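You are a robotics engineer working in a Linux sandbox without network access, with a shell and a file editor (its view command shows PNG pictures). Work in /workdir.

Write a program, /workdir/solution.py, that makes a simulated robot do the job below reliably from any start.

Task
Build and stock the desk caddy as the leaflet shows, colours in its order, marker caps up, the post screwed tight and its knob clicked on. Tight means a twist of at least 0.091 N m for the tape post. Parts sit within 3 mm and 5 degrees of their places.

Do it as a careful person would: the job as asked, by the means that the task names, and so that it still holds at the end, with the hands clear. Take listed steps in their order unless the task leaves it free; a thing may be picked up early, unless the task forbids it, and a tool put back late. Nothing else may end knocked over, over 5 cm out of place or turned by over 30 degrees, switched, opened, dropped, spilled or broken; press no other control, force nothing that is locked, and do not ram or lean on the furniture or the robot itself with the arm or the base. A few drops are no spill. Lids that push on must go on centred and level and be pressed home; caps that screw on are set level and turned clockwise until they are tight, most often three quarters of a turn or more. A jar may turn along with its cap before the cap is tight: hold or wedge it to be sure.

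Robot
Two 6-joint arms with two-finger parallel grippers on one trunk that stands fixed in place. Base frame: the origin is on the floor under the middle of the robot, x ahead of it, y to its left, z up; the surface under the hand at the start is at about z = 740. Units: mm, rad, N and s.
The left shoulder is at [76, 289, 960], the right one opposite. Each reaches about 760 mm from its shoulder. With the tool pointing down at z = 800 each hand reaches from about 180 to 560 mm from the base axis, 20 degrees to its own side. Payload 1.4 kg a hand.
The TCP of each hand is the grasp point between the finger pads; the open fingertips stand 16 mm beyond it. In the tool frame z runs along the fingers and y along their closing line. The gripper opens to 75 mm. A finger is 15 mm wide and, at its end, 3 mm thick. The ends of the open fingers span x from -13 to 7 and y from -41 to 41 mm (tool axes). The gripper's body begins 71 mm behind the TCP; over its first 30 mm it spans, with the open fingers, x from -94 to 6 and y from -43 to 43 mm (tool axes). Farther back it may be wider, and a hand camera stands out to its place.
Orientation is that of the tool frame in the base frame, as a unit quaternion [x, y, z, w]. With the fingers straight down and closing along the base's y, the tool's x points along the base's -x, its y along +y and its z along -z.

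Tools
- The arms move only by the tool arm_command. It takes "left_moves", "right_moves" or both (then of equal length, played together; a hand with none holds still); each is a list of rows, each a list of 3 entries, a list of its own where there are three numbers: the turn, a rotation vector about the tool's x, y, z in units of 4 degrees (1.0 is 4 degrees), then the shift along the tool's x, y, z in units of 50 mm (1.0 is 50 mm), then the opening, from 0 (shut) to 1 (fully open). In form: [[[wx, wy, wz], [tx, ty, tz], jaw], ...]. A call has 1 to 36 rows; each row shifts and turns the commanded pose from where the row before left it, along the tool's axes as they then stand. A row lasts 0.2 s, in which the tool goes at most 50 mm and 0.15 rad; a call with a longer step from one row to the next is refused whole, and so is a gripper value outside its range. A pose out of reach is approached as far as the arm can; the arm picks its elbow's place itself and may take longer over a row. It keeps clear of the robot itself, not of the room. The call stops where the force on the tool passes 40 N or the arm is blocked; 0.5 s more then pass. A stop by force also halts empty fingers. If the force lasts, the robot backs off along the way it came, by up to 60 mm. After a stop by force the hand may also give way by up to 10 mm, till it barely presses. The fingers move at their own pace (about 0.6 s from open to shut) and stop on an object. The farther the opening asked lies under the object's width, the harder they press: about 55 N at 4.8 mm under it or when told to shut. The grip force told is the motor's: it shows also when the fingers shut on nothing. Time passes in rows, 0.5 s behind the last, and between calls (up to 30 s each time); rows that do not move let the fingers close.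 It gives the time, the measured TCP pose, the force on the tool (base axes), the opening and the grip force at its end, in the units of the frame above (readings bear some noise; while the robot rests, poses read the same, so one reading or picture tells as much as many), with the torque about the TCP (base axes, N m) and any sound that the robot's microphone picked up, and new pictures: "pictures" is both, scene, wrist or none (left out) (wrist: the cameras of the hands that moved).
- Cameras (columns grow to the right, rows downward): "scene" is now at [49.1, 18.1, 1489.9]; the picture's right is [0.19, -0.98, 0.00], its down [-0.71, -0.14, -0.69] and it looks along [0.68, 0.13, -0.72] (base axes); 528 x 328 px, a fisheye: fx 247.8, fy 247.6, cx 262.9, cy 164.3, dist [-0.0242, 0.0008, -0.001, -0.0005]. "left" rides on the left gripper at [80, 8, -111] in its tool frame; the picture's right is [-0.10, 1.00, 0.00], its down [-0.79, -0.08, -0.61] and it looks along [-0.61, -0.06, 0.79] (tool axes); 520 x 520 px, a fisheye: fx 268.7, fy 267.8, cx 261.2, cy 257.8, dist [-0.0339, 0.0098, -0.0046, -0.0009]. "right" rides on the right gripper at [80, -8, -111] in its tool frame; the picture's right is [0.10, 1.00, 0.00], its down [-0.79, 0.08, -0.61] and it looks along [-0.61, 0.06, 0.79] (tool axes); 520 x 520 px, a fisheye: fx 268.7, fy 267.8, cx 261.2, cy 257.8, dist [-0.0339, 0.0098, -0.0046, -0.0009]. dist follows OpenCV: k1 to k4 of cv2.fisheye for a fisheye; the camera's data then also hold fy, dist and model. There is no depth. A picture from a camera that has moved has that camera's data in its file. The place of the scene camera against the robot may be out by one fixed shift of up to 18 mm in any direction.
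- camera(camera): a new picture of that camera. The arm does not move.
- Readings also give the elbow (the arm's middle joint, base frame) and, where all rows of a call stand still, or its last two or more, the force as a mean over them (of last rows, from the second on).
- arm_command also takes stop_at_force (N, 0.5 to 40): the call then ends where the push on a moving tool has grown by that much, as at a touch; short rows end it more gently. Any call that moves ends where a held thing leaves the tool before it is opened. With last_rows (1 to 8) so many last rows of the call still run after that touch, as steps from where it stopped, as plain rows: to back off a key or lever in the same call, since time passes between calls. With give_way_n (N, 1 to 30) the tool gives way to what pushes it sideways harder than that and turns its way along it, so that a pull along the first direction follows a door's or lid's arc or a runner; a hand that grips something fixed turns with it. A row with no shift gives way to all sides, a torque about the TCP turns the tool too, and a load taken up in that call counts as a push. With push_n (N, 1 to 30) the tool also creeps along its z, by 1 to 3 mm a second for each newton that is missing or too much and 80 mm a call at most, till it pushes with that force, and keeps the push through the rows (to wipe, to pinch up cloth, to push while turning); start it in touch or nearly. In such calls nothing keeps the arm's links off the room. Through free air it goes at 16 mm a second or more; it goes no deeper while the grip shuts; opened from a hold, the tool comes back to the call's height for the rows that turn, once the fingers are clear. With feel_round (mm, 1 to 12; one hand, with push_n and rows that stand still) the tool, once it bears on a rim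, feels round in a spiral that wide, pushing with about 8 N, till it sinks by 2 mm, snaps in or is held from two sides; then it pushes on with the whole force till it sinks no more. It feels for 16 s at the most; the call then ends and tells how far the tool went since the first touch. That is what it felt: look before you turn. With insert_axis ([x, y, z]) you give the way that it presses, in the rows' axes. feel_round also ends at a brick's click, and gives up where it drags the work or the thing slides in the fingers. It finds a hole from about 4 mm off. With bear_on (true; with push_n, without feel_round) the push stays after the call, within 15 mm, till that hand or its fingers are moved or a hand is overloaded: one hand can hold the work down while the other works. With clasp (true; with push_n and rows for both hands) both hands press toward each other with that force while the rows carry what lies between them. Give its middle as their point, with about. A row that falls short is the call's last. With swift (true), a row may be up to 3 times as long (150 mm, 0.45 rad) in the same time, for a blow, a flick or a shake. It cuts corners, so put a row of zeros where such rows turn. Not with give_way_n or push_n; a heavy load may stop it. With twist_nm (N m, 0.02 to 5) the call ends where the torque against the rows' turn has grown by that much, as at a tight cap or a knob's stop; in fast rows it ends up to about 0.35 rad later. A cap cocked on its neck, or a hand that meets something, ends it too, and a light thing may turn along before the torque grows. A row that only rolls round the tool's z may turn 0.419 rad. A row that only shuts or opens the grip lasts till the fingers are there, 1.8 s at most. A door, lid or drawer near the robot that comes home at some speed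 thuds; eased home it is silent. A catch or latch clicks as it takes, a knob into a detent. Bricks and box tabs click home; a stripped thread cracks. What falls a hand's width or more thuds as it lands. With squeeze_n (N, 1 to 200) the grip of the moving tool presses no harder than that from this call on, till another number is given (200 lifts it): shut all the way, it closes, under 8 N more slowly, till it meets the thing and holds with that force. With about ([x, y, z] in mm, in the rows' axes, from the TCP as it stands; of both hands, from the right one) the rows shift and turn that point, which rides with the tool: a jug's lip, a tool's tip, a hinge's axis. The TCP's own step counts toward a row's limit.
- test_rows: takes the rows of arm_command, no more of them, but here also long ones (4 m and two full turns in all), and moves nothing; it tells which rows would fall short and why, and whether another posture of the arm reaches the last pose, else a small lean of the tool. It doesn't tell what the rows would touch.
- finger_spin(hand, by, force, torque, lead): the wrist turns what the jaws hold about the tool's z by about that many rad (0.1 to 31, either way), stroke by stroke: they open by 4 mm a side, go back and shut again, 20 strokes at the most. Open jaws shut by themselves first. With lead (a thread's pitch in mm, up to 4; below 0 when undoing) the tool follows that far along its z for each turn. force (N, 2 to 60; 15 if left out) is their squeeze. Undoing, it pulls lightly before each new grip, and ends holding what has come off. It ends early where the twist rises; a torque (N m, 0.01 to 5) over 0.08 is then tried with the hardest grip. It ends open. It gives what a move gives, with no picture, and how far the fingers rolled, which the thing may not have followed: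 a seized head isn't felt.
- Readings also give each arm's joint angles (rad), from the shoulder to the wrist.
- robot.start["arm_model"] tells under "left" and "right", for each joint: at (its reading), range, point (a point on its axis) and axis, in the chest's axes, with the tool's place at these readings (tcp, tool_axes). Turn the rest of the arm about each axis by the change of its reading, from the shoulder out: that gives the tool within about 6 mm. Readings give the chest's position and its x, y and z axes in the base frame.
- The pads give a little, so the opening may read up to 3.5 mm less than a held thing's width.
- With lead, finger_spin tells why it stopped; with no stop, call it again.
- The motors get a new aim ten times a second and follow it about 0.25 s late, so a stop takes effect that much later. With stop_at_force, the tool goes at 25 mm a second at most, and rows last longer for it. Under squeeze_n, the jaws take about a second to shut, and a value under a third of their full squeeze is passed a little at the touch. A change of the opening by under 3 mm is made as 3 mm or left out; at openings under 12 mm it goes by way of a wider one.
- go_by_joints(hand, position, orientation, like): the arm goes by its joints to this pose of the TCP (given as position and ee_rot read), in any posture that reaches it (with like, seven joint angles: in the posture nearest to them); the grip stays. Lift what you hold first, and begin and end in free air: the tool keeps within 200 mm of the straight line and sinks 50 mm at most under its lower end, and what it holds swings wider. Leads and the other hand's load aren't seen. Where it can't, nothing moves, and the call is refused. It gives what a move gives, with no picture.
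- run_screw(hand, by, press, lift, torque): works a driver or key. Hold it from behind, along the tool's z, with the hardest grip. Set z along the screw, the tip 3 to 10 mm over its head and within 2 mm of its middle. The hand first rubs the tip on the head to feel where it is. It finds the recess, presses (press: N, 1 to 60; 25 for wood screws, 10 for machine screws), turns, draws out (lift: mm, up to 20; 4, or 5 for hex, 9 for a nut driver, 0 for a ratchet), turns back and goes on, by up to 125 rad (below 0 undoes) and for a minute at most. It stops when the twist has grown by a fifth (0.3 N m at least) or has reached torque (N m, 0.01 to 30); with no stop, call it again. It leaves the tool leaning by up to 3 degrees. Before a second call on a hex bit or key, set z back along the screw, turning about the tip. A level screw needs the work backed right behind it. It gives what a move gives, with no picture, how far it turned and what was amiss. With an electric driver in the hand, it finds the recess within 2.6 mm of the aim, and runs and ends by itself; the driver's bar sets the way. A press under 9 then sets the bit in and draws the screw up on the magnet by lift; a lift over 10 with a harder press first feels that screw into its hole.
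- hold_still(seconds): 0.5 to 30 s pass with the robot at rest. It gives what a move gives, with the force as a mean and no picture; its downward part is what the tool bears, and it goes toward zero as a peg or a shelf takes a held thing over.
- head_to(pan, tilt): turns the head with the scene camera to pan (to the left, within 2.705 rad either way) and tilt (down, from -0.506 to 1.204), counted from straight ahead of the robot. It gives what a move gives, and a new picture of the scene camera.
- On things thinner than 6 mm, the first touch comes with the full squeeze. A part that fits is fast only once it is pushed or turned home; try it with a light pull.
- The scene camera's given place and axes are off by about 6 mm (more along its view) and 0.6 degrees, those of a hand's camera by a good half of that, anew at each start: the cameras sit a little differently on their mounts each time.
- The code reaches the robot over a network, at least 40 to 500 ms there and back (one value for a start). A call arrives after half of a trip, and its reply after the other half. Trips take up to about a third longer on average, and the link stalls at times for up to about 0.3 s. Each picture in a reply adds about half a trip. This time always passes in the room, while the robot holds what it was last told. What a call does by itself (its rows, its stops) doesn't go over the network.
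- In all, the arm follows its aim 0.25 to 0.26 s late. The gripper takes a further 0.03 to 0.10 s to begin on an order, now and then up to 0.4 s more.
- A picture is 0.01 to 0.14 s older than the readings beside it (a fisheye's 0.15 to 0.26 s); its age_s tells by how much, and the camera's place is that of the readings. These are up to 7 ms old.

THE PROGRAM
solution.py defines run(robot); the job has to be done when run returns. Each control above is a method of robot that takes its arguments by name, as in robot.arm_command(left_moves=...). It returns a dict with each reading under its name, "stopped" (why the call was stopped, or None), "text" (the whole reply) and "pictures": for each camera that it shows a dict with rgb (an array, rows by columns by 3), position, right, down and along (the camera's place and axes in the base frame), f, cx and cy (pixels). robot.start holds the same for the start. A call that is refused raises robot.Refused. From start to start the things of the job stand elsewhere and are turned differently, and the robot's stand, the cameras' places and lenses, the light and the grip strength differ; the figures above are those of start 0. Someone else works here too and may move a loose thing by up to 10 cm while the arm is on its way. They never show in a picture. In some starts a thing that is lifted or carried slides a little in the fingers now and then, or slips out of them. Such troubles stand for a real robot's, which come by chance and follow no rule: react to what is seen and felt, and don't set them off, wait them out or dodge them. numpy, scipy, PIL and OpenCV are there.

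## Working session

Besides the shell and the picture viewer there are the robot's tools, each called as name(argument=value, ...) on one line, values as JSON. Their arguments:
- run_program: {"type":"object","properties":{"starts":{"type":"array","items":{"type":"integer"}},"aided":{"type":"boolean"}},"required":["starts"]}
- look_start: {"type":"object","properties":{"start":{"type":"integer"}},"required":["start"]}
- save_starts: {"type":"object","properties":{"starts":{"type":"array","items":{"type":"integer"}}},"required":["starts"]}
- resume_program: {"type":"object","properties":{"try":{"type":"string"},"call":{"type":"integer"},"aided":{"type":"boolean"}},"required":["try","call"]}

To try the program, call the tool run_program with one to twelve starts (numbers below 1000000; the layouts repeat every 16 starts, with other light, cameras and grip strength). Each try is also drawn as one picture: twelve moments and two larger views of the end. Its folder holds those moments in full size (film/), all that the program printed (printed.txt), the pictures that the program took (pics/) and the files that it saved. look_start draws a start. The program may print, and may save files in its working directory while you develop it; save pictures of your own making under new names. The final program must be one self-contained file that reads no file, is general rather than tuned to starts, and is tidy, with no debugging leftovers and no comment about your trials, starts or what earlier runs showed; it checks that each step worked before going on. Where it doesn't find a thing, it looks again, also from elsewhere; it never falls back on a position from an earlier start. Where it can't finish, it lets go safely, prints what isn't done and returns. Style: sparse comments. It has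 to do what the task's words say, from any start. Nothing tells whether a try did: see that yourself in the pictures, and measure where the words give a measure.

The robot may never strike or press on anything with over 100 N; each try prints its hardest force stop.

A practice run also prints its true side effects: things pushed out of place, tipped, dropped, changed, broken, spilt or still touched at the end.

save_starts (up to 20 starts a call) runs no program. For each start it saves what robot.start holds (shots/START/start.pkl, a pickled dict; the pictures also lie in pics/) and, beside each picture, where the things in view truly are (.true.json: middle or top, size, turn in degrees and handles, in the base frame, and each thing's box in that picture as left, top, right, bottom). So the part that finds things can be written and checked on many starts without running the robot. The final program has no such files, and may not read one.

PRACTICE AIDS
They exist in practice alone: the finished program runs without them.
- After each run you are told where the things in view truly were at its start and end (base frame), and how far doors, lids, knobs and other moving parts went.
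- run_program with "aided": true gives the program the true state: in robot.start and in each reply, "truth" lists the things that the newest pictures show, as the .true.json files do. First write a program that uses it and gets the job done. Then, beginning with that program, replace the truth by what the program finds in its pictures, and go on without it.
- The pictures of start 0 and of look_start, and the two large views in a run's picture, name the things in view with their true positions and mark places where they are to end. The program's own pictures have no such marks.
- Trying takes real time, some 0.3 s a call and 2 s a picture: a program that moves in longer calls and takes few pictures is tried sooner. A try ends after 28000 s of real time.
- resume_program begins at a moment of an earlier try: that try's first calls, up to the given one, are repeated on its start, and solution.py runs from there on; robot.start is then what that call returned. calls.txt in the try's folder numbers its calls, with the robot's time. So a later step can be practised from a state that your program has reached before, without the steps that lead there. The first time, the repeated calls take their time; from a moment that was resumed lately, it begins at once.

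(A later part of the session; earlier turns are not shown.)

run_program(starts=[456,457,458,459,460,461,462,463,464,465,466,467])

```text
start 456: the program ran to its end; ended at 1587 s after 824 calls; force stops 0; side effects: none; picture: runs/062_start456/film.png
truly, at the start (base frame, mm): caddy base middle [421.0, -34.0, 753.0], turned -95.0 degrees; long caddy wall middle [214.0, 20.0, 772.0], turned -88.0 degrees; long caddy wall middle [256.0, 22.0, 772.0], turned -88.0 degrees; caddy cross wall middle [455.0, 337.0, 777.0], turned 0.0 degrees; caddy cross wall middle [455.0, 299.0, 777.0], turned 0.0 degrees; caddy cross wall middle [455.0, 261.0, 777.0], turned 0.0 degrees; caddy cross wall middle [455.0, 223.0, 777.0], turned 0.0 degrees; marker plate middle [334.0, 339.0, 748.0], turned -119.0 degrees; red felt marker middle [450.0, -307.0, 805.0], turned -61.0 degrees; blue felt marker middle [406.0, -226.0, 805.0], turned -61.0 degrees; green felt marker middle [428.0, -266.0, 805.0], turned -61.0 degrees; yellow memo block middle [462.0, 153.0, 779.0], turned 74.0 degrees; pink memo block middle [326.0, 234.0, 779.0], turned 129.0 degrees; purple tape roll middle [300.0, -345.0, 747.0], turned -26.0 degrees; orange tape roll middle [234.0, -218.0, 747.0], turned 55.0 degrees; black tape roll middle [420.0, -396.0, 747.0], turned -134.0 degrees
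truly, at the end (base frame, mm): caddy base middle [421.0, -36.0, 753.0], turned -96.0 degrees; long caddy wall middle [400.0, 4.0, 775.0], turned -96.0 degrees; long caddy wall middle [450.0, -1.0, 775.0], turned -96.0 degrees; caddy cross wall middle [416.0, -80.0, 787.0], turned -6.0 degrees; caddy cross wall middle [427.0, 25.0, 787.0], turned -6.0 degrees; caddy cross wall middle [430.0, 54.0, 787.0], turned -6.0 degrees; caddy cross wall middle [433.0, 83.0, 787.0], turned -6.0 degrees; marker plate middle [421.0, -29.0, 806.0], turned 84.0 degrees; red felt marker middle [424.0, 3.0, 815.0], turned 24.0 degrees; blue felt marker middle [421.0, -29.0, 816.0], turned 24.0 degrees; green felt marker middle [418.0, -61.0, 815.0], turned 24.0 degrees; yellow memo block middle [431.0, 68.0, 793.0], turned -96.0 degrees; pink memo block middle [428.0, 40.0, 793.0], turned 84.0 degrees; purple tape roll middle [411.0, -141.0, 761.0], turned -32.0 degrees; orange tape roll middle [411.0, -141.0, 776.0], turned -25.0 degrees; black tape roll middle [411.0, -141.0, 791.0], turned -30.0 degrees
The caddy is built and stocked.

start 457: the program ran to its end; ended at 1582 s after 758 calls; force stops 0; side effects: none; picture: runs/062_start457/film.png
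truly, at the start (base frame, mm): caddy base middle [494.0, 114.0, 753.0], turned -85.0 degrees; long caddy wall middle [310.0, 95.0, 772.0], turned -108.0 degrees; long caddy wall middle [350.0, 82.0, 772.0], turned -108.0 degrees; caddy cross wall middle [554.0, 414.0, 777.0], turned 15.0 degrees; caddy cross wall middle [564.0, 377.0, 777.0], turned 15.0 degrees; caddy cross wall middle [573.0, 341.0, 777.0], turned 15.0 degrees; caddy cross wall middle [583.0, 304.0, 777.0], turned 15.0 degrees; marker plate middle [351.0, 409.0, 748.0], turned -107.0 degrees; red felt marker middle [496.0, -246.0, 805.0], turned -101.0 degrees; blue felt marker middle [513.0, -156.0, 805.0], turned -101.0 degrees; green felt marker middle [505.0, -201.0, 805.0], turned -101.0 degrees; yellow memo block middle [280.0, 234.0, 779.0], turned 56.0 degrees; pink memo block middle [406.0, 296.0, 779.0], turned -2.0 degrees; purple tape roll middle [264.0, -151.0, 747.0], turned 111.0 degrees; orange tape roll middle [298.0, -240.0, 747.0], turned -26.0 degrees; black tape roll middle [333.0, -105.0, 747.0], turned 96.0 degrees
truly, at the end (base frame, mm): caddy base middle [500.0, 104.0, 753.0], turned -84.0 degrees; long caddy wall middle [471.0, 138.0, 775.0], turned -84.0 degrees; caddy cross wall middle [493.0, 165.0, 787.0], turned 6.0 degrees; caddy cross wall middle [490.0, 194.0, 787.0], turned 6.0 degrees; caddy cross wall middle [487.0, 222.0, 787.0], turned 6.0 degrees; caddy cross wall middle [505.0, 60.0, 787.0], turned 6.0 degrees; marker plate middle [499.0, 112.0, 806.0], turned 96.0 degrees; red felt marker middle [496.0, 144.0, 815.0], turned -129.0 degrees; blue felt marker middle [499.0, 111.0, 815.0], turned -143.0 degrees; green felt marker middle [503.0,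 79.0, 816.0], turned -143.0 degrees; yellow memo block middle [489.0, 208.0, 793.0], turned 96.0 degrees; pink memo block middle [491.0, 178.0, 793.0], turned -84.0 degrees; purple tape roll middle [512.0, -2.0, 761.0], turned 44.0 degrees; orange tape roll middle [512.0, -1.0, 776.0], turned -64.0 degrees; black tape roll middle [512.0, -1.0, 791.0], turned 72.0 degrees; white tape roll middle [512.0, -1.0, 806.0], turned 143.0 degrees
The caddy is built and stocked.

start 458: the program ran to its end; ended at 1834 s after 806 calls; force stops 0; side effects: none; picture: runs/062_start458/film.png
truly, at the start (base frame, mm): caddy base middle [437.0, 44.0, 753.0], turned 84.0 degrees; long caddy wall middle [268.0, 89.0, 772.0], turned -97.0 degrees; long caddy wall middle [310.0, 83.0, 772.0], turned -97.0 degrees; caddy cross wall middle [461.0, 385.0, 777.0], turned 4.0 degrees; caddy cross wall middle [464.0, 347.0, 777.0], turned 4.0 degrees; caddy cross wall middle [466.0, 309.0, 777.0], turned 4.0 degrees; caddy cross wall middle [469.0, 271.0, 777.0], turned 4.0 degrees; marker plate middle [254.0, 288.0, 748.0], turned 47.0 degrees; red felt marker middle [426.0, -323.0, 805.0], turned -90.0 degrees; blue felt marker middle [425.0, -231.0, 805.0], turned -90.0 degrees; green felt marker middle [425.0, -277.0, 805.0], turned -90.0 degrees; yellow memo block middle [191.0, 102.0, 779.0], turned 175.0 degrees; pink memo block middle [295.0, 414.0, 779.0], turned -31.0 degrees; purple tape roll middle [341.0, -228.0, 747.0], turned 69.0 degrees; orange tape roll middle [328.0, -92.0, 747.0], turned 122.0 degrees; black tape roll middle [509.0, -352.0, 747.0], turned 114.0 degrees
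truly, at the end (base frame, mm): caddy base middle [434.0, 47.0, 753.0], turned 84.0 degrees; long caddy wall middle [456.0, 7.0, 775.0], turned 84.0 degrees; long caddy wall middle [406.0, 12.0, 775.0], turned 84.0 degrees; caddy cross wall middle [439.0, 91.0, 787.0], turned -6.0 degrees; caddy cross wall middle [428.0, -13.0, 787.0], turned -6.0 degrees; caddy cross wall middle [425.0, -42.0, 787.0], turned -6.0 degrees; caddy cross wall middle [423.0, -71.0, 787.0], turned -6.0 degrees; marker plate middle [433.0, 40.0, 806.0], turned -96.0 degrees; red felt marker middle [430.0, 7.0, 815.0], turned -125.0 degrees; blue felt marker middle [432.0, 39.0, 815.0], turned -96.0 degrees; green felt marker middle [436.0, 71.0, 816.0], turned -111.0 degrees; yellow memo block middle [423.0, -57.0, 793.0], turned -96.0 degrees; pink memo block middle [428.0, -28.0, 793.0], turned -95.0 degrees; purple tape roll middle [445.0, 152.0, 761.0], turned 17.0 degrees; orange tape roll middle [445.0, 153.0, 776.0], turned -109.0 degrees; black tape roll middle [445.0, 153.0, 791.0], turned 93.0 degrees
The caddy is built and stocked.

start 459: the program ran to its end; ended at 1841 s after 900 calls; force stops 0; side effects: none; picture: runs/062_start459/film.png
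truly, at the start (base frame, mm): caddy base middle [534.0, -22.0, 753.0], turned -93.0 degrees; long caddy wall middle [359.0, 13.0, 772.0], turned -100.0 degrees; long caddy wall middle [400.0, 5.0, 772.0], turned -100.0 degrees; caddy cross wall middle [581.0, 320.0, 777.0], turned -9.0 degrees; caddy cross wall middle [575.0, 283.0, 777.0], turned -9.0 degrees; caddy cross wall middle [569.0, 245.0, 777.0], turned -9.0 degrees; caddy cross wall middle [563.0, 207.0, 777.0], turned -9.0 degrees; marker plate middle [413.0, 336.0, 748.0], turned -29.0 degrees; red felt marker middle [544.0, -382.0, 805.0], turned -88.0 degrees; blue felt marker middle [541.0, -290.0, 805.0], turned -88.0 degrees; green felt marker middle [543.0, -336.0, 805.0], turned -88.0 degrees; yellow memo block middle [361.0, 223.0, 779.0], turned 83.0 degrees; pink memo block middle [301.0, 333.0, 779.0], turned 121.0 degrees; purple tape roll middle [462.0, -374.0, 747.0], turned -65.0 degrees; orange tape roll middle [315.0, -313.0, 747.0], turned 59.0 degrees; black tape roll middle [320.0, -436.0, 747.0], turned 131.0 degrees
truly, at the end (base frame, mm): caddy base middle [532.0, -23.0, 753.0], turned -94.0 degrees; long caddy wall middle [559.0, 12.0, 775.0], turned -94.0 degrees; long caddy wall middle [510.0, 15.0, 775.0], turned -94.0 degrees; caddy cross wall middle [541.0, 95.0, 787.0], turned -4.0 degrees; caddy cross wall middle [538.0, 66.0, 787.0], turned -4.0 degrees; caddy cross wall middle [536.0, 37.0, 787.0], turned -4.0 degrees; caddy cross wall middle [529.0, -68.0, 787.0], turned -4.0 degrees; marker plate middle [533.0, -16.0, 806.0], turned -94.0 degrees; red felt marker middle [535.0, 16.0, 816.0], turned 11.0 degrees; blue felt marker middle [532.0, -16.0, 816.0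], turned -18.0 degrees; green felt marker middle [530.0, -48.0, 816.0], turned -19.0 degrees; yellow memo block middle [540.0, 81.0, 793.0], turned 87.0 degrees; pink memo block middle [537.0, 52.0, 793.0], turned 86.0 degrees; purple tape roll middle [523.0, -130.0, 761.0], turned 153.0 degrees; orange tape roll middle [525.0, -129.0, 776.0], turned -19.0 degrees; black tape roll middle [525.0, -129.0, 791.0], turned 51.0 degrees
The caddy is built and stocked.

start 460: the program ran to its end; ended at 1719 s after 840 calls; force stops 0; side effects: none; picture: runs/062_start460/film.png
truly, at the start (base frame, mm): caddy base middle [467.0, 129.0, 753.0], turned -99.0 degrees; long caddy wall middle [297.0, 164.0, 772.0], turned -90.0 degrees; long caddy wall middle [339.0, 164.0, 772.0], turned -90.0 degrees; caddy cross wall middle [574.0, 472.0, 777.0], turned -27.0 degrees; caddy cross wall middle [556.0, 438.0, 777.0], turned -27.0 degrees; caddy cross wall middle [539.0, 404.0, 777.0], turned -27.0 degrees; caddy cross wall middle [522.0, 370.0, 777.0], turned -27.0 degrees; marker plate middle [315.0, 489.0, 748.0], turned 155.0 degrees; red felt marker middle [512.0, -199.0, 805.0], turned -96.0 degrees; blue felt marker middle [521.0, -107.0, 805.0], turned -96.0 degrees; green felt marker middle [517.0, -153.0, 805.0], turned -96.0 degrees; yellow memo block middle [346.0, 336.0, 779.0], turned 64.0 degrees; pink memo block middle [422.0, 421.0, 779.0], turned 11.0 degrees; purple tape roll middle [330.0, -302.0, 747.0], turned 13.0 degrees; orange tape roll middle [319.0, -94.0, 747.0], turned -61.0 degrees; black tape roll middle [428.0, -181.0, 747.0], turned 136.0 degrees
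truly, at the end (base frame, mm): caddy base middle [468.0, 129.0, 753.0], turned -99.0 degrees; long caddy wall middle [498.0, 162.0, 775.0], turned -99.0 degrees; long caddy wall middle [448.0, 170.0, 775.0], turned -99.0 degrees; caddy cross wall middle [461.0, 85.0, 787.0], turned -9.0 degrees; caddy cross wall middle [477.0, 189.0, 787.0], turned -9.0 degrees; caddy cross wall middle [482.0, 218.0, 787.0], turned -9.0 degrees; caddy cross wall middle [486.0, 247.0, 787.0], turned -9.0 degrees; marker plate middle [469.0, 137.0, 806.0], turned 81.0 degrees; red felt marker middle [474.0, 168.0, 816.0], turned -128.0 degrees; blue felt marker middle [469.0, 137.0, 816.0], turned -113.0 degrees; green felt marker middle [464.0, 105.0, 816.0], turned -144.0 degrees; yellow memo block middle [483.0, 233.0, 793.0], turned 82.0 degrees; pink memo block middle [479.0, 204.0, 793.0], turned 81.0 degrees; purple tape roll middle [452.0, 24.0, 761.0], turned -57.0 degrees; orange tape roll middle [452.0, 25.0, 776.0], turned 110.0 degrees; black tape roll middle [452.0, 25.0, 791.0], turned -38.0 degrees
The caddy is built and stocked.

start 461: the program ran to its end; ended at 1830 s after 792 calls; force stops 0; side effects: none; picture: runs/062_start461/film.png
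truly, at the start (base frame, mm): caddy base middle [470.0, -36.0, 753.0], turned -95.0 degrees; long caddy wall middle [311.0, 0.0, 772.0], turned -105.0 degrees; long caddy wall middle [351.0, -11.0, 772.0], turned -105.0 degrees; caddy cross wall middle [506.0, 322.0, 777.0], turned -20.0 degrees; caddy cross wall middle [493.0, 286.0, 777.0], turned -20.0 degrees; caddy cross wall middle [480.0, 250.0, 777.0], turned -20.0 degrees; caddy cross wall middle [467.0, 215.0, 777.0], turned -20.0 degrees; marker plate middle [304.0, 196.0, 748.0], turned 120.0 degrees; red felt marker middle [500.0, -315.0, 805.0], turned -84.0 degrees; blue felt marker middle [491.0, -223.0, 805.0], turned -84.0 degrees; green felt marker middle [496.0, -269.0, 805.0], turned -84.0 degrees; yellow memo block middle [327.0, 391.0, 779.0], turned 177.0 degrees; pink memo block middle [471.0, 137.0, 779.0], turned 93.0 degrees; purple tape roll middle [435.0, -416.0, 747.0], turned 69.0 degrees; orange tape roll middle [346.0, -177.0, 747.0], turned 179.0 degrees; black tape roll middle [275.0, -279.0, 747.0], turned 70.0 degrees
truly, at the end (base frame, mm): caddy base middle [469.0, -36.0, 753.0], turned -96.0 degrees; long caddy wall middle [497.0, -2.0, 775.0], turned -96.0 degrees; long caddy wall middle [448.0, 4.0, 775.0], turned -96.0 degrees; caddy cross wall middle [481.0, 82.0, 787.0], turned -6.0 degrees; caddy cross wall middle [478.0, 53.0, 787.0], turned -6.0 degrees; caddy cross wall middle [475.0, 24.0, 787.0], turned -6.0 degrees; caddy cross wall middle [464.0, -80.0, 787.0], turned -6.0 degrees; marker plate middle [469.0, -27.0, 806.0], turned 83.0 degrees; red felt marker middle [473.0, 4.0, 815.0], turned -21.0 degrees; blue felt marker middle [469.0, -28.0,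 815.0], turned 24.0 degrees; green felt marker middle [466.0, -59.0, 816.0], turned -36.0 degrees; yellow memo block middle [479.0, 67.0, 793.0], turned -96.0 degrees; pink memo block middle [476.0, 39.0, 793.0], turned 84.0 degrees; purple tape roll middle [458.0, -141.0, 761.0], turned 78.0 degrees; orange tape roll middle [458.0, -142.0, 776.0], turned 100.0 degrees; black tape roll middle [458.0, -141.0, 791.0], turned 19.0 degrees
The caddy is built and stocked.

start 462: the program ran to its end; ended at 1498 s after 761 calls; force stops 0; side effects: none; picture: runs/062_start462/film.png
truly, at the start (base frame, mm): caddy base middle [464.0, 97.0, 753.0], turned -101.0 degrees; long caddy wall middle [298.0, 74.0, 772.0], turned -85.0 degrees; long caddy wall middle [340.0, 77.0, 772.0], turned -85.0 degrees; caddy cross wall middle [519.0, 412.0, 777.0], turned -38.0 degrees; caddy cross wall middle [496.0, 382.0, 777.0], turned -38.0 degrees; caddy cross wall middle [473.0, 353.0, 777.0], turned -38.0 degrees; caddy cross wall middle [449.0, 323.0, 777.0], turned -38.0 degrees; marker plate middle [329.0, 405.0, 748.0], turned -171.0 degrees; red felt marker middle [496.0, -200.0, 805.0], turned -101.0 degrees; blue felt marker middle [513.0, -110.0, 805.0], turned -101.0 degrees; green felt marker middle [504.0, -155.0, 805.0], turned -101.0 degrees; yellow memo block middle [339.0, 230.0, 779.0], turned 161.0 degrees; pink memo block middle [255.0, 282.0, 779.0], turned 170.0 degrees; purple tape roll middle [345.0, -190.0, 747.0], turned 10.0 degrees; orange tape roll middle [413.0, -197.0, 747.0], turned -175.0 degrees; black tape roll middle [397.0, -118.0, 747.0], turned 152.0 degrees
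truly, at the end (base frame, mm): caddy base middle [466.0, 100.0, 753.0], turned -103.0 degrees; long caddy wall middle [449.0, 141.0, 775.0], turned -103.0 degrees; caddy cross wall middle [479.0, 159.0, 787.0], turned -13.0 degrees; caddy cross wall middle [492.0, 215.0, 787.0], turned -13.0 degrees; caddy cross wall middle [486.0, 187.0, 787.0], turned -13.0 degrees; caddy cross wall middle [456.0, 56.0, 787.0], turned -13.0 degrees; marker plate middle [467.0, 106.0, 806.0], turned 77.0 degrees; red felt marker middle [474.0, 138.0, 815.0], turned -118.0 degrees; blue felt marker middle [467.0, 106.0, 816.0], turned -148.0 degrees; green felt marker middle [460.0, 75.0, 816.0], turned -163.0 degrees; yellow memo block middle [488.0, 201.0, 793.0], turned 77.0 degrees; pink memo block middle [482.0, 173.0, 793.0], turned -103.0 degrees; purple tape roll middle [441.0, -4.0, 761.0], turned -55.0 degrees; orange tape roll middle [443.0, -4.0, 776.0], turned 51.0 degrees; black tape roll middle [443.0, -4.0, 791.0], turned 27.0 degrees; white tape roll middle [442.0, -4.0, 806.0], turned -168.0 degrees
The caddy is built and stocked.

start 463: the program ran to its end; ended at 1604 s after 786 calls; force stops 0; side effects: none; picture: runs/062_start463/film.png
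truly, at the start (base frame, mm): caddy base middle [424.0, 69.0, 753.0], turned -87.0 degrees; long caddy wall middle [244.0, 158.0, 772.0], turned -91.0 degrees; long caddy wall middle [286.0, 157.0, 772.0], turned -91.0 degrees; caddy cross wall middle [439.0, 368.0, 777.0], turned -9.0 degrees; caddy cross wall middle [433.0, 331.0, 777.0], turned -9.0 degrees; caddy cross wall middle [427.0, 293.0, 777.0], turned -9.0 degrees; caddy cross wall middle [421.0, 256.0, 777.0], turned -9.0 degrees; marker plate middle [307.0, 377.0, 748.0], turned 88.0 degrees; red felt marker middle [439.0, -235.0, 805.0], turned -86.0 degrees; blue felt marker middle [433.0, -143.0, 805.0], turned -86.0 degrees; green felt marker middle [436.0, -189.0, 805.0], turned -86.0 degrees; yellow memo block middle [217.0, 305.0, 779.0], turned 131.0 degrees; pink memo block middle [534.0, 298.0, 779.0], turned -103.0 degrees; purple tape roll middle [233.0, -322.0, 747.0], turned -95.0 degrees; orange tape roll middle [214.0, -194.0, 747.0], turned -89.0 degrees; black tape roll middle [361.0, -171.0, 747.0], turned 171.0 degrees
truly, at the end (base frame, mm): caddy base middle [425.0, 68.0, 753.0], turned -86.0 degrees; long caddy wall middle [447.0, 108.0, 775.0], turned -86.0 degrees; long caddy wall middle [397.0, 104.0, 775.0], turned -86.0 degrees; caddy cross wall middle [428.0, 24.0, 787.0], turned 4.0 degrees; caddy cross wall middle [420.0, 130.0, 787.0], turned 4.0 degrees; caddy cross wall middle [418.0, 158.0, 787.0], turned 4.0 degrees; caddy cross wall middle [416.0, 187.0, 787.0], turned 4.0 degrees; marker plate middle [424.0, 78.0, 806.0], turned -86.0 degrees; red felt marker middle [421.0, 109.0, 816.0], turned 65.0 degrees; blue felt marker middle [424.0, 78.0, 816.0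], turned -161.0 degrees; green felt marker middle [426.0, 46.0, 815.0], turned 95.0 degrees; yellow memo block middle [417.0, 172.0, 793.0], turned 95.0 degrees; pink memo block middle [418.0, 143.0, 793.0], turned 95.0 degrees; purple tape roll middle [433.0, -37.0, 761.0], turned 178.0 degrees; orange tape roll middle [433.0, -38.0, 776.0], turned 92.0 degrees; black tape roll middle [433.0, -38.0, 791.0], turned 41.0 degrees
The caddy is built and stocked.

start 464: the program ran to its end; ended at 1483 s after 767 calls; force stops 0; side effects: none; picture: runs/062_start464/film.png
truly, at the start (base frame, mm): caddy base middle [405.0, -30.0, 753.0], turned -88.0 degrees; long caddy wall middle [249.0, -31.0, 772.0], turned -103.0 degrees; long caddy wall middle [290.0, -40.0, 772.0], turned -103.0 degrees; caddy cross wall middle [461.0, 276.0, 777.0], turned -4.0 degrees; caddy cross wall middle [459.0, 238.0, 777.0], turned -4.0 degrees; caddy cross wall middle [456.0, 200.0, 777.0], turned -4.0 degrees; caddy cross wall middle [454.0, 162.0, 777.0], turned -4.0 degrees; marker plate middle [402.0, 345.0, 748.0], turned 175.0 degrees; red felt marker middle [480.0, -366.0, 805.0], turned -90.0 degrees; blue felt marker middle [480.0, -274.0, 805.0], turned -90.0 degrees; green felt marker middle [480.0, -320.0, 805.0], turned -90.0 degrees; yellow memo block middle [327.0, -243.0, 779.0], turned 116.0 degrees; pink memo block middle [298.0, 149.0, 779.0], turned -121.0 degrees; purple tape roll middle [396.0, -462.0, 747.0], turned 147.0 degrees; orange tape roll middle [396.0, -242.0, 747.0], turned -128.0 degrees; black tape roll middle [314.0, -467.0, 747.0], turned 156.0 degrees
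truly, at the end (base frame, mm): caddy base middle [402.0, -32.0, 753.0], turned -89.0 degrees; long caddy wall middle [426.0, 5.0, 775.0], turned -89.0 degrees; long caddy wall middle [376.0, 5.0, 776.0], turned -89.0 degrees; caddy cross wall middle [400.0, 87.0, 787.0], turned 1.0 degrees; caddy cross wall middle [400.0, 57.0, 787.0], turned 1.0 degrees; caddy cross wall middle [401.0, 29.0, 787.0], turned 1.0 degrees; caddy cross wall middle [402.0, -76.0, 787.0], turned 1.0 degrees; marker plate middle [402.0, -23.0, 806.0], turned 91.0 degrees; red felt marker middle [401.0, 8.0, 816.0], turned -28.0 degrees; blue felt marker middle [402.0, -24.0, 816.0], turned -28.0 degrees; green felt marker middle [402.0, -56.0, 816.0], turned -14.0 degrees; yellow memo block middle [401.0, 72.0, 793.0], turned -89.0 degrees; pink memo block middle [401.0, 43.0, 793.0], turned 91.0 degrees; purple tape roll middle [404.0, -138.0, 761.0], turned 100.0 degrees; orange tape roll middle [404.0, -139.0, 776.0], turned -157.0 degrees; black tape roll middle [404.0, -139.0, 791.0], turned 110.0 degrees
The caddy is built and stocked.

start 465: the program ran to its end; ended at 1489 s after 793 calls; force stops 0; side effects: none; picture: runs/062_start465/film.png
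truly, at the start (base frame, mm): caddy base middle [481.0, 1.0, 753.0], turned -80.0 degrees; long caddy wall middle [297.0, -19.0, 772.0], turned -94.0 degrees; long caddy wall middle [339.0, -22.0, 772.0], turned -94.0 degrees; caddy cross wall middle [566.0, 337.0, 777.0], turned -3.0 degrees; caddy cross wall middle [564.0, 299.0, 777.0], turned -3.0 degrees; caddy cross wall middle [562.0, 261.0, 777.0], turned -3.0 degrees; caddy cross wall middle [560.0, 224.0, 777.0], turned -3.0 degrees; marker plate middle [412.0, 301.0, 748.0], turned -134.0 degrees; red felt marker middle [580.0, -332.0, 805.0], turned -83.0 degrees; blue felt marker middle [569.0, -241.0, 805.0], turned -83.0 degrees; green felt marker middle [574.0, -287.0, 805.0], turned -83.0 degrees; yellow memo block middle [359.0, 166.0, 779.0], turned 26.0 degrees; pink memo block middle [533.0, 424.0, 779.0], turned -16.0 degrees; purple tape roll middle [317.0, -311.0, 747.0], turned 131.0 degrees; orange tape roll middle [372.0, -419.0, 747.0], turned 98.0 degrees; black tape roll middle [410.0, -351.0, 747.0], turned -91.0 degrees
truly, at the end (base frame, mm): caddy base middle [477.0, -1.0, 753.0], turned -82.0 degrees; long caddy wall middle [497.0, 39.0, 775.0], turned -82.0 degrees; long caddy wall middle [447.0, 33.0, 775.0], turned -82.0 degrees; caddy cross wall middle [461.0, 117.0, 787.0], turned 8.0 degrees; caddy cross wall middle [465.0, 88.0, 787.0], turned 8.0 degrees; caddy cross wall middle [469.0, 59.0, 787.0], turned 8.0 degrees; caddy cross wall middle [483.0, -45.0, 787.0], turned 8.0 degrees; marker plate middle [476.0, 8.0, 806.0], turned 97.0 degrees; red felt marker middle [472.0, 39.0, 816.0], turned -7.0 degrees; blue felt marker middle [475.0, 7.0, 816.0], turned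 -7.0 degrees; green felt marker middle [480.0, -24.0, 816.0], turned -52.0 degrees; yellow memo block middle [463.0, 103.0, 793.0], turned -82.0 degrees; pink memo block middle [467.0, 73.0, 793.0], turned -82.0 degrees; purple tape roll middle [492.0, -107.0, 761.0], turned 49.0 degrees; orange tape roll middle [492.0, -106.0, 776.0], turned 28.0 degrees; black tape roll middle [493.0, -106.0, 791.0], turned 22.0 degrees
The caddy is built and stocked.

start 466: the program ran to its end; ended at 1710 s after 849 calls; force stops 0; side effects: none; picture: runs/062_start466/film.png
truly, at the start (base frame, mm): caddy base middle [425.0, -135.0, 753.0], turned -87.0 degrees; long caddy wall middle [258.0, -142.0, 772.0], turned -106.0 degrees; long caddy wall middle [299.0, -154.0, 772.0], turned -106.0 degrees; caddy cross wall middle [443.0, 231.0, 777.0], turned -2.0 degrees; caddy cross wall middle [441.0, 193.0, 777.0], turned -2.0 degrees; caddy cross wall middle [439.0, 155.0, 777.0], turned -2.0 degrees; caddy cross wall middle [438.0, 117.0, 777.0], turned -2.0 degrees; marker plate middle [264.0, 151.0, 748.0], turned 106.0 degrees; red felt marker middle [438.0, -428.0, 805.0], turned -93.0 degrees; blue felt marker middle [443.0, -336.0, 805.0], turned -93.0 degrees; green felt marker middle [440.0, -382.0, 805.0], turned -93.0 degrees; yellow memo block middle [268.0, 318.0, 779.0], turned 156.0 degrees; pink memo block middle [536.0, 304.0, 779.0], turned 8.0 degrees; purple tape roll middle [210.0, -386.0, 747.0], turned -43.0 degrees; orange tape roll middle [281.0, -314.0, 747.0], turned 179.0 degrees; black tape roll middle [300.0, -515.0, 747.0], turned -139.0 degrees
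truly, at the end (base frame, mm): caddy base middle [422.0, -136.0, 753.0], turned -87.0 degrees; long caddy wall middle [446.0, -97.0, 775.0], turned -87.0 degrees; long caddy wall middle [396.0, -99.0, 775.0], turned -87.0 degrees; caddy cross wall middle [424.0, -180.0, 787.0], turned -177.0 degrees; caddy cross wall middle [420.0, -74.0, 787.0], turned 3.0 degrees; caddy cross wall middle [418.0, -45.0, 787.0], turned 3.0 degrees; caddy cross wall middle [417.0, -17.0, 787.0], turned 3.0 degrees; marker plate middle [422.0, -126.0, 806.0], turned 92.0 degrees; red felt marker middle [420.0, -95.0, 815.0], turned 78.0 degrees; blue felt marker middle [421.0, -127.0, 815.0], turned -87.0 degrees; green felt marker middle [423.0, -158.0, 816.0], turned 93.0 degrees; yellow memo block middle [418.0, -31.0, 793.0], turned 93.0 degrees; pink memo block middle [420.0, -61.0, 793.0], turned -87.0 degrees; purple tape roll middle [427.0, -242.0, 761.0], turned -40.0 degrees; orange tape roll middle [428.0, -242.0, 776.0], turned 142.0 degrees; black tape roll middle [427.0, -241.0, 791.0], turned -29.0 degrees
The caddy is built and stocked.

start 467: the program ran to its end; ended at 1711 s after 816 calls; force stops 0; side effects: none; picture: runs/062_start467/film.png
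truly, at the start (base frame, mm): caddy base middle [529.0, 76.0, 753.0], turned -104.0 degrees; long caddy wall middle [336.0, 41.0, 772.0], turned -72.0 degrees; long caddy wall middle [376.0, 54.0, 772.0], turned -72.0 degrees; caddy cross wall middle [494.0, 394.0, 777.0], turned 7.0 degrees; caddy cross wall middle [498.0, 357.0, 777.0], turned 7.0 degrees; caddy cross wall middle [503.0, 319.0, 777.0], turned 7.0 degrees; caddy cross wall middle [507.0, 281.0, 777.0], turned 7.0 degrees; marker plate middle [375.0, 381.0, 748.0], turned -77.0 degrees; red felt marker middle [558.0, -209.0, 805.0], turned -93.0 degrees; blue felt marker middle [563.0, -117.0, 805.0], turned -93.0 degrees; green felt marker middle [561.0, -163.0, 805.0], turned -93.0 degrees; yellow memo block middle [542.0, 464.0, 779.0], turned 6.0 degrees; pink memo block middle [390.0, 278.0, 779.0], turned -154.0 degrees; purple tape roll middle [476.0, -136.0, 747.0], turned 105.0 degrees; orange tape roll middle [379.0, -117.0, 747.0], turned 34.0 degrees; black tape roll middle [544.0, -336.0, 747.0], turned -42.0 degrees
truly, at the end (base frame, mm): caddy base middle [534.0, 76.0, 753.0], turned -108.0 degrees; long caddy wall middle [569.0, 103.0, 775.0], turned -108.0 degrees; long caddy wall middle [522.0, 119.0, 775.0], turned -108.0 degrees; caddy cross wall middle [571.0, 189.0, 787.0], turned -18.0 degrees; caddy cross wall middle [562.0, 161.0, 787.0], turned -18.0 degrees; caddy cross wall middle [553.0, 134.0, 787.0], turned -18.0 degrees; caddy cross wall middle [520.0, 33.0, 787.0], turned -18.0 degrees; marker plate middle [536.0, 83.0, 806.0], turned -108.0 degrees; red felt marker middle [546.0, 114.0, 815.0], turned -108.0 degrees; blue felt marker middle [536.0, 83.0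, 815.0], turned -123.0 degrees; green felt marker middle [526.0, 52.0, 816.0], turned -123.0 degrees; yellow memo block middle [566.0, 175.0, 793.0], turned -108.0 degrees; pink memo block middle [557.0, 149.0, 793.0], turned -108.0 degrees; purple tape roll middle [501.0, -26.0, 761.0], turned 130.0 degrees; orange tape roll middle [502.0, -24.0, 776.0], turned 75.0 degrees; black tape roll middle [502.0, -24.0, 791.0], turned -17.0 degrees
The caddy is built and stocked.
```

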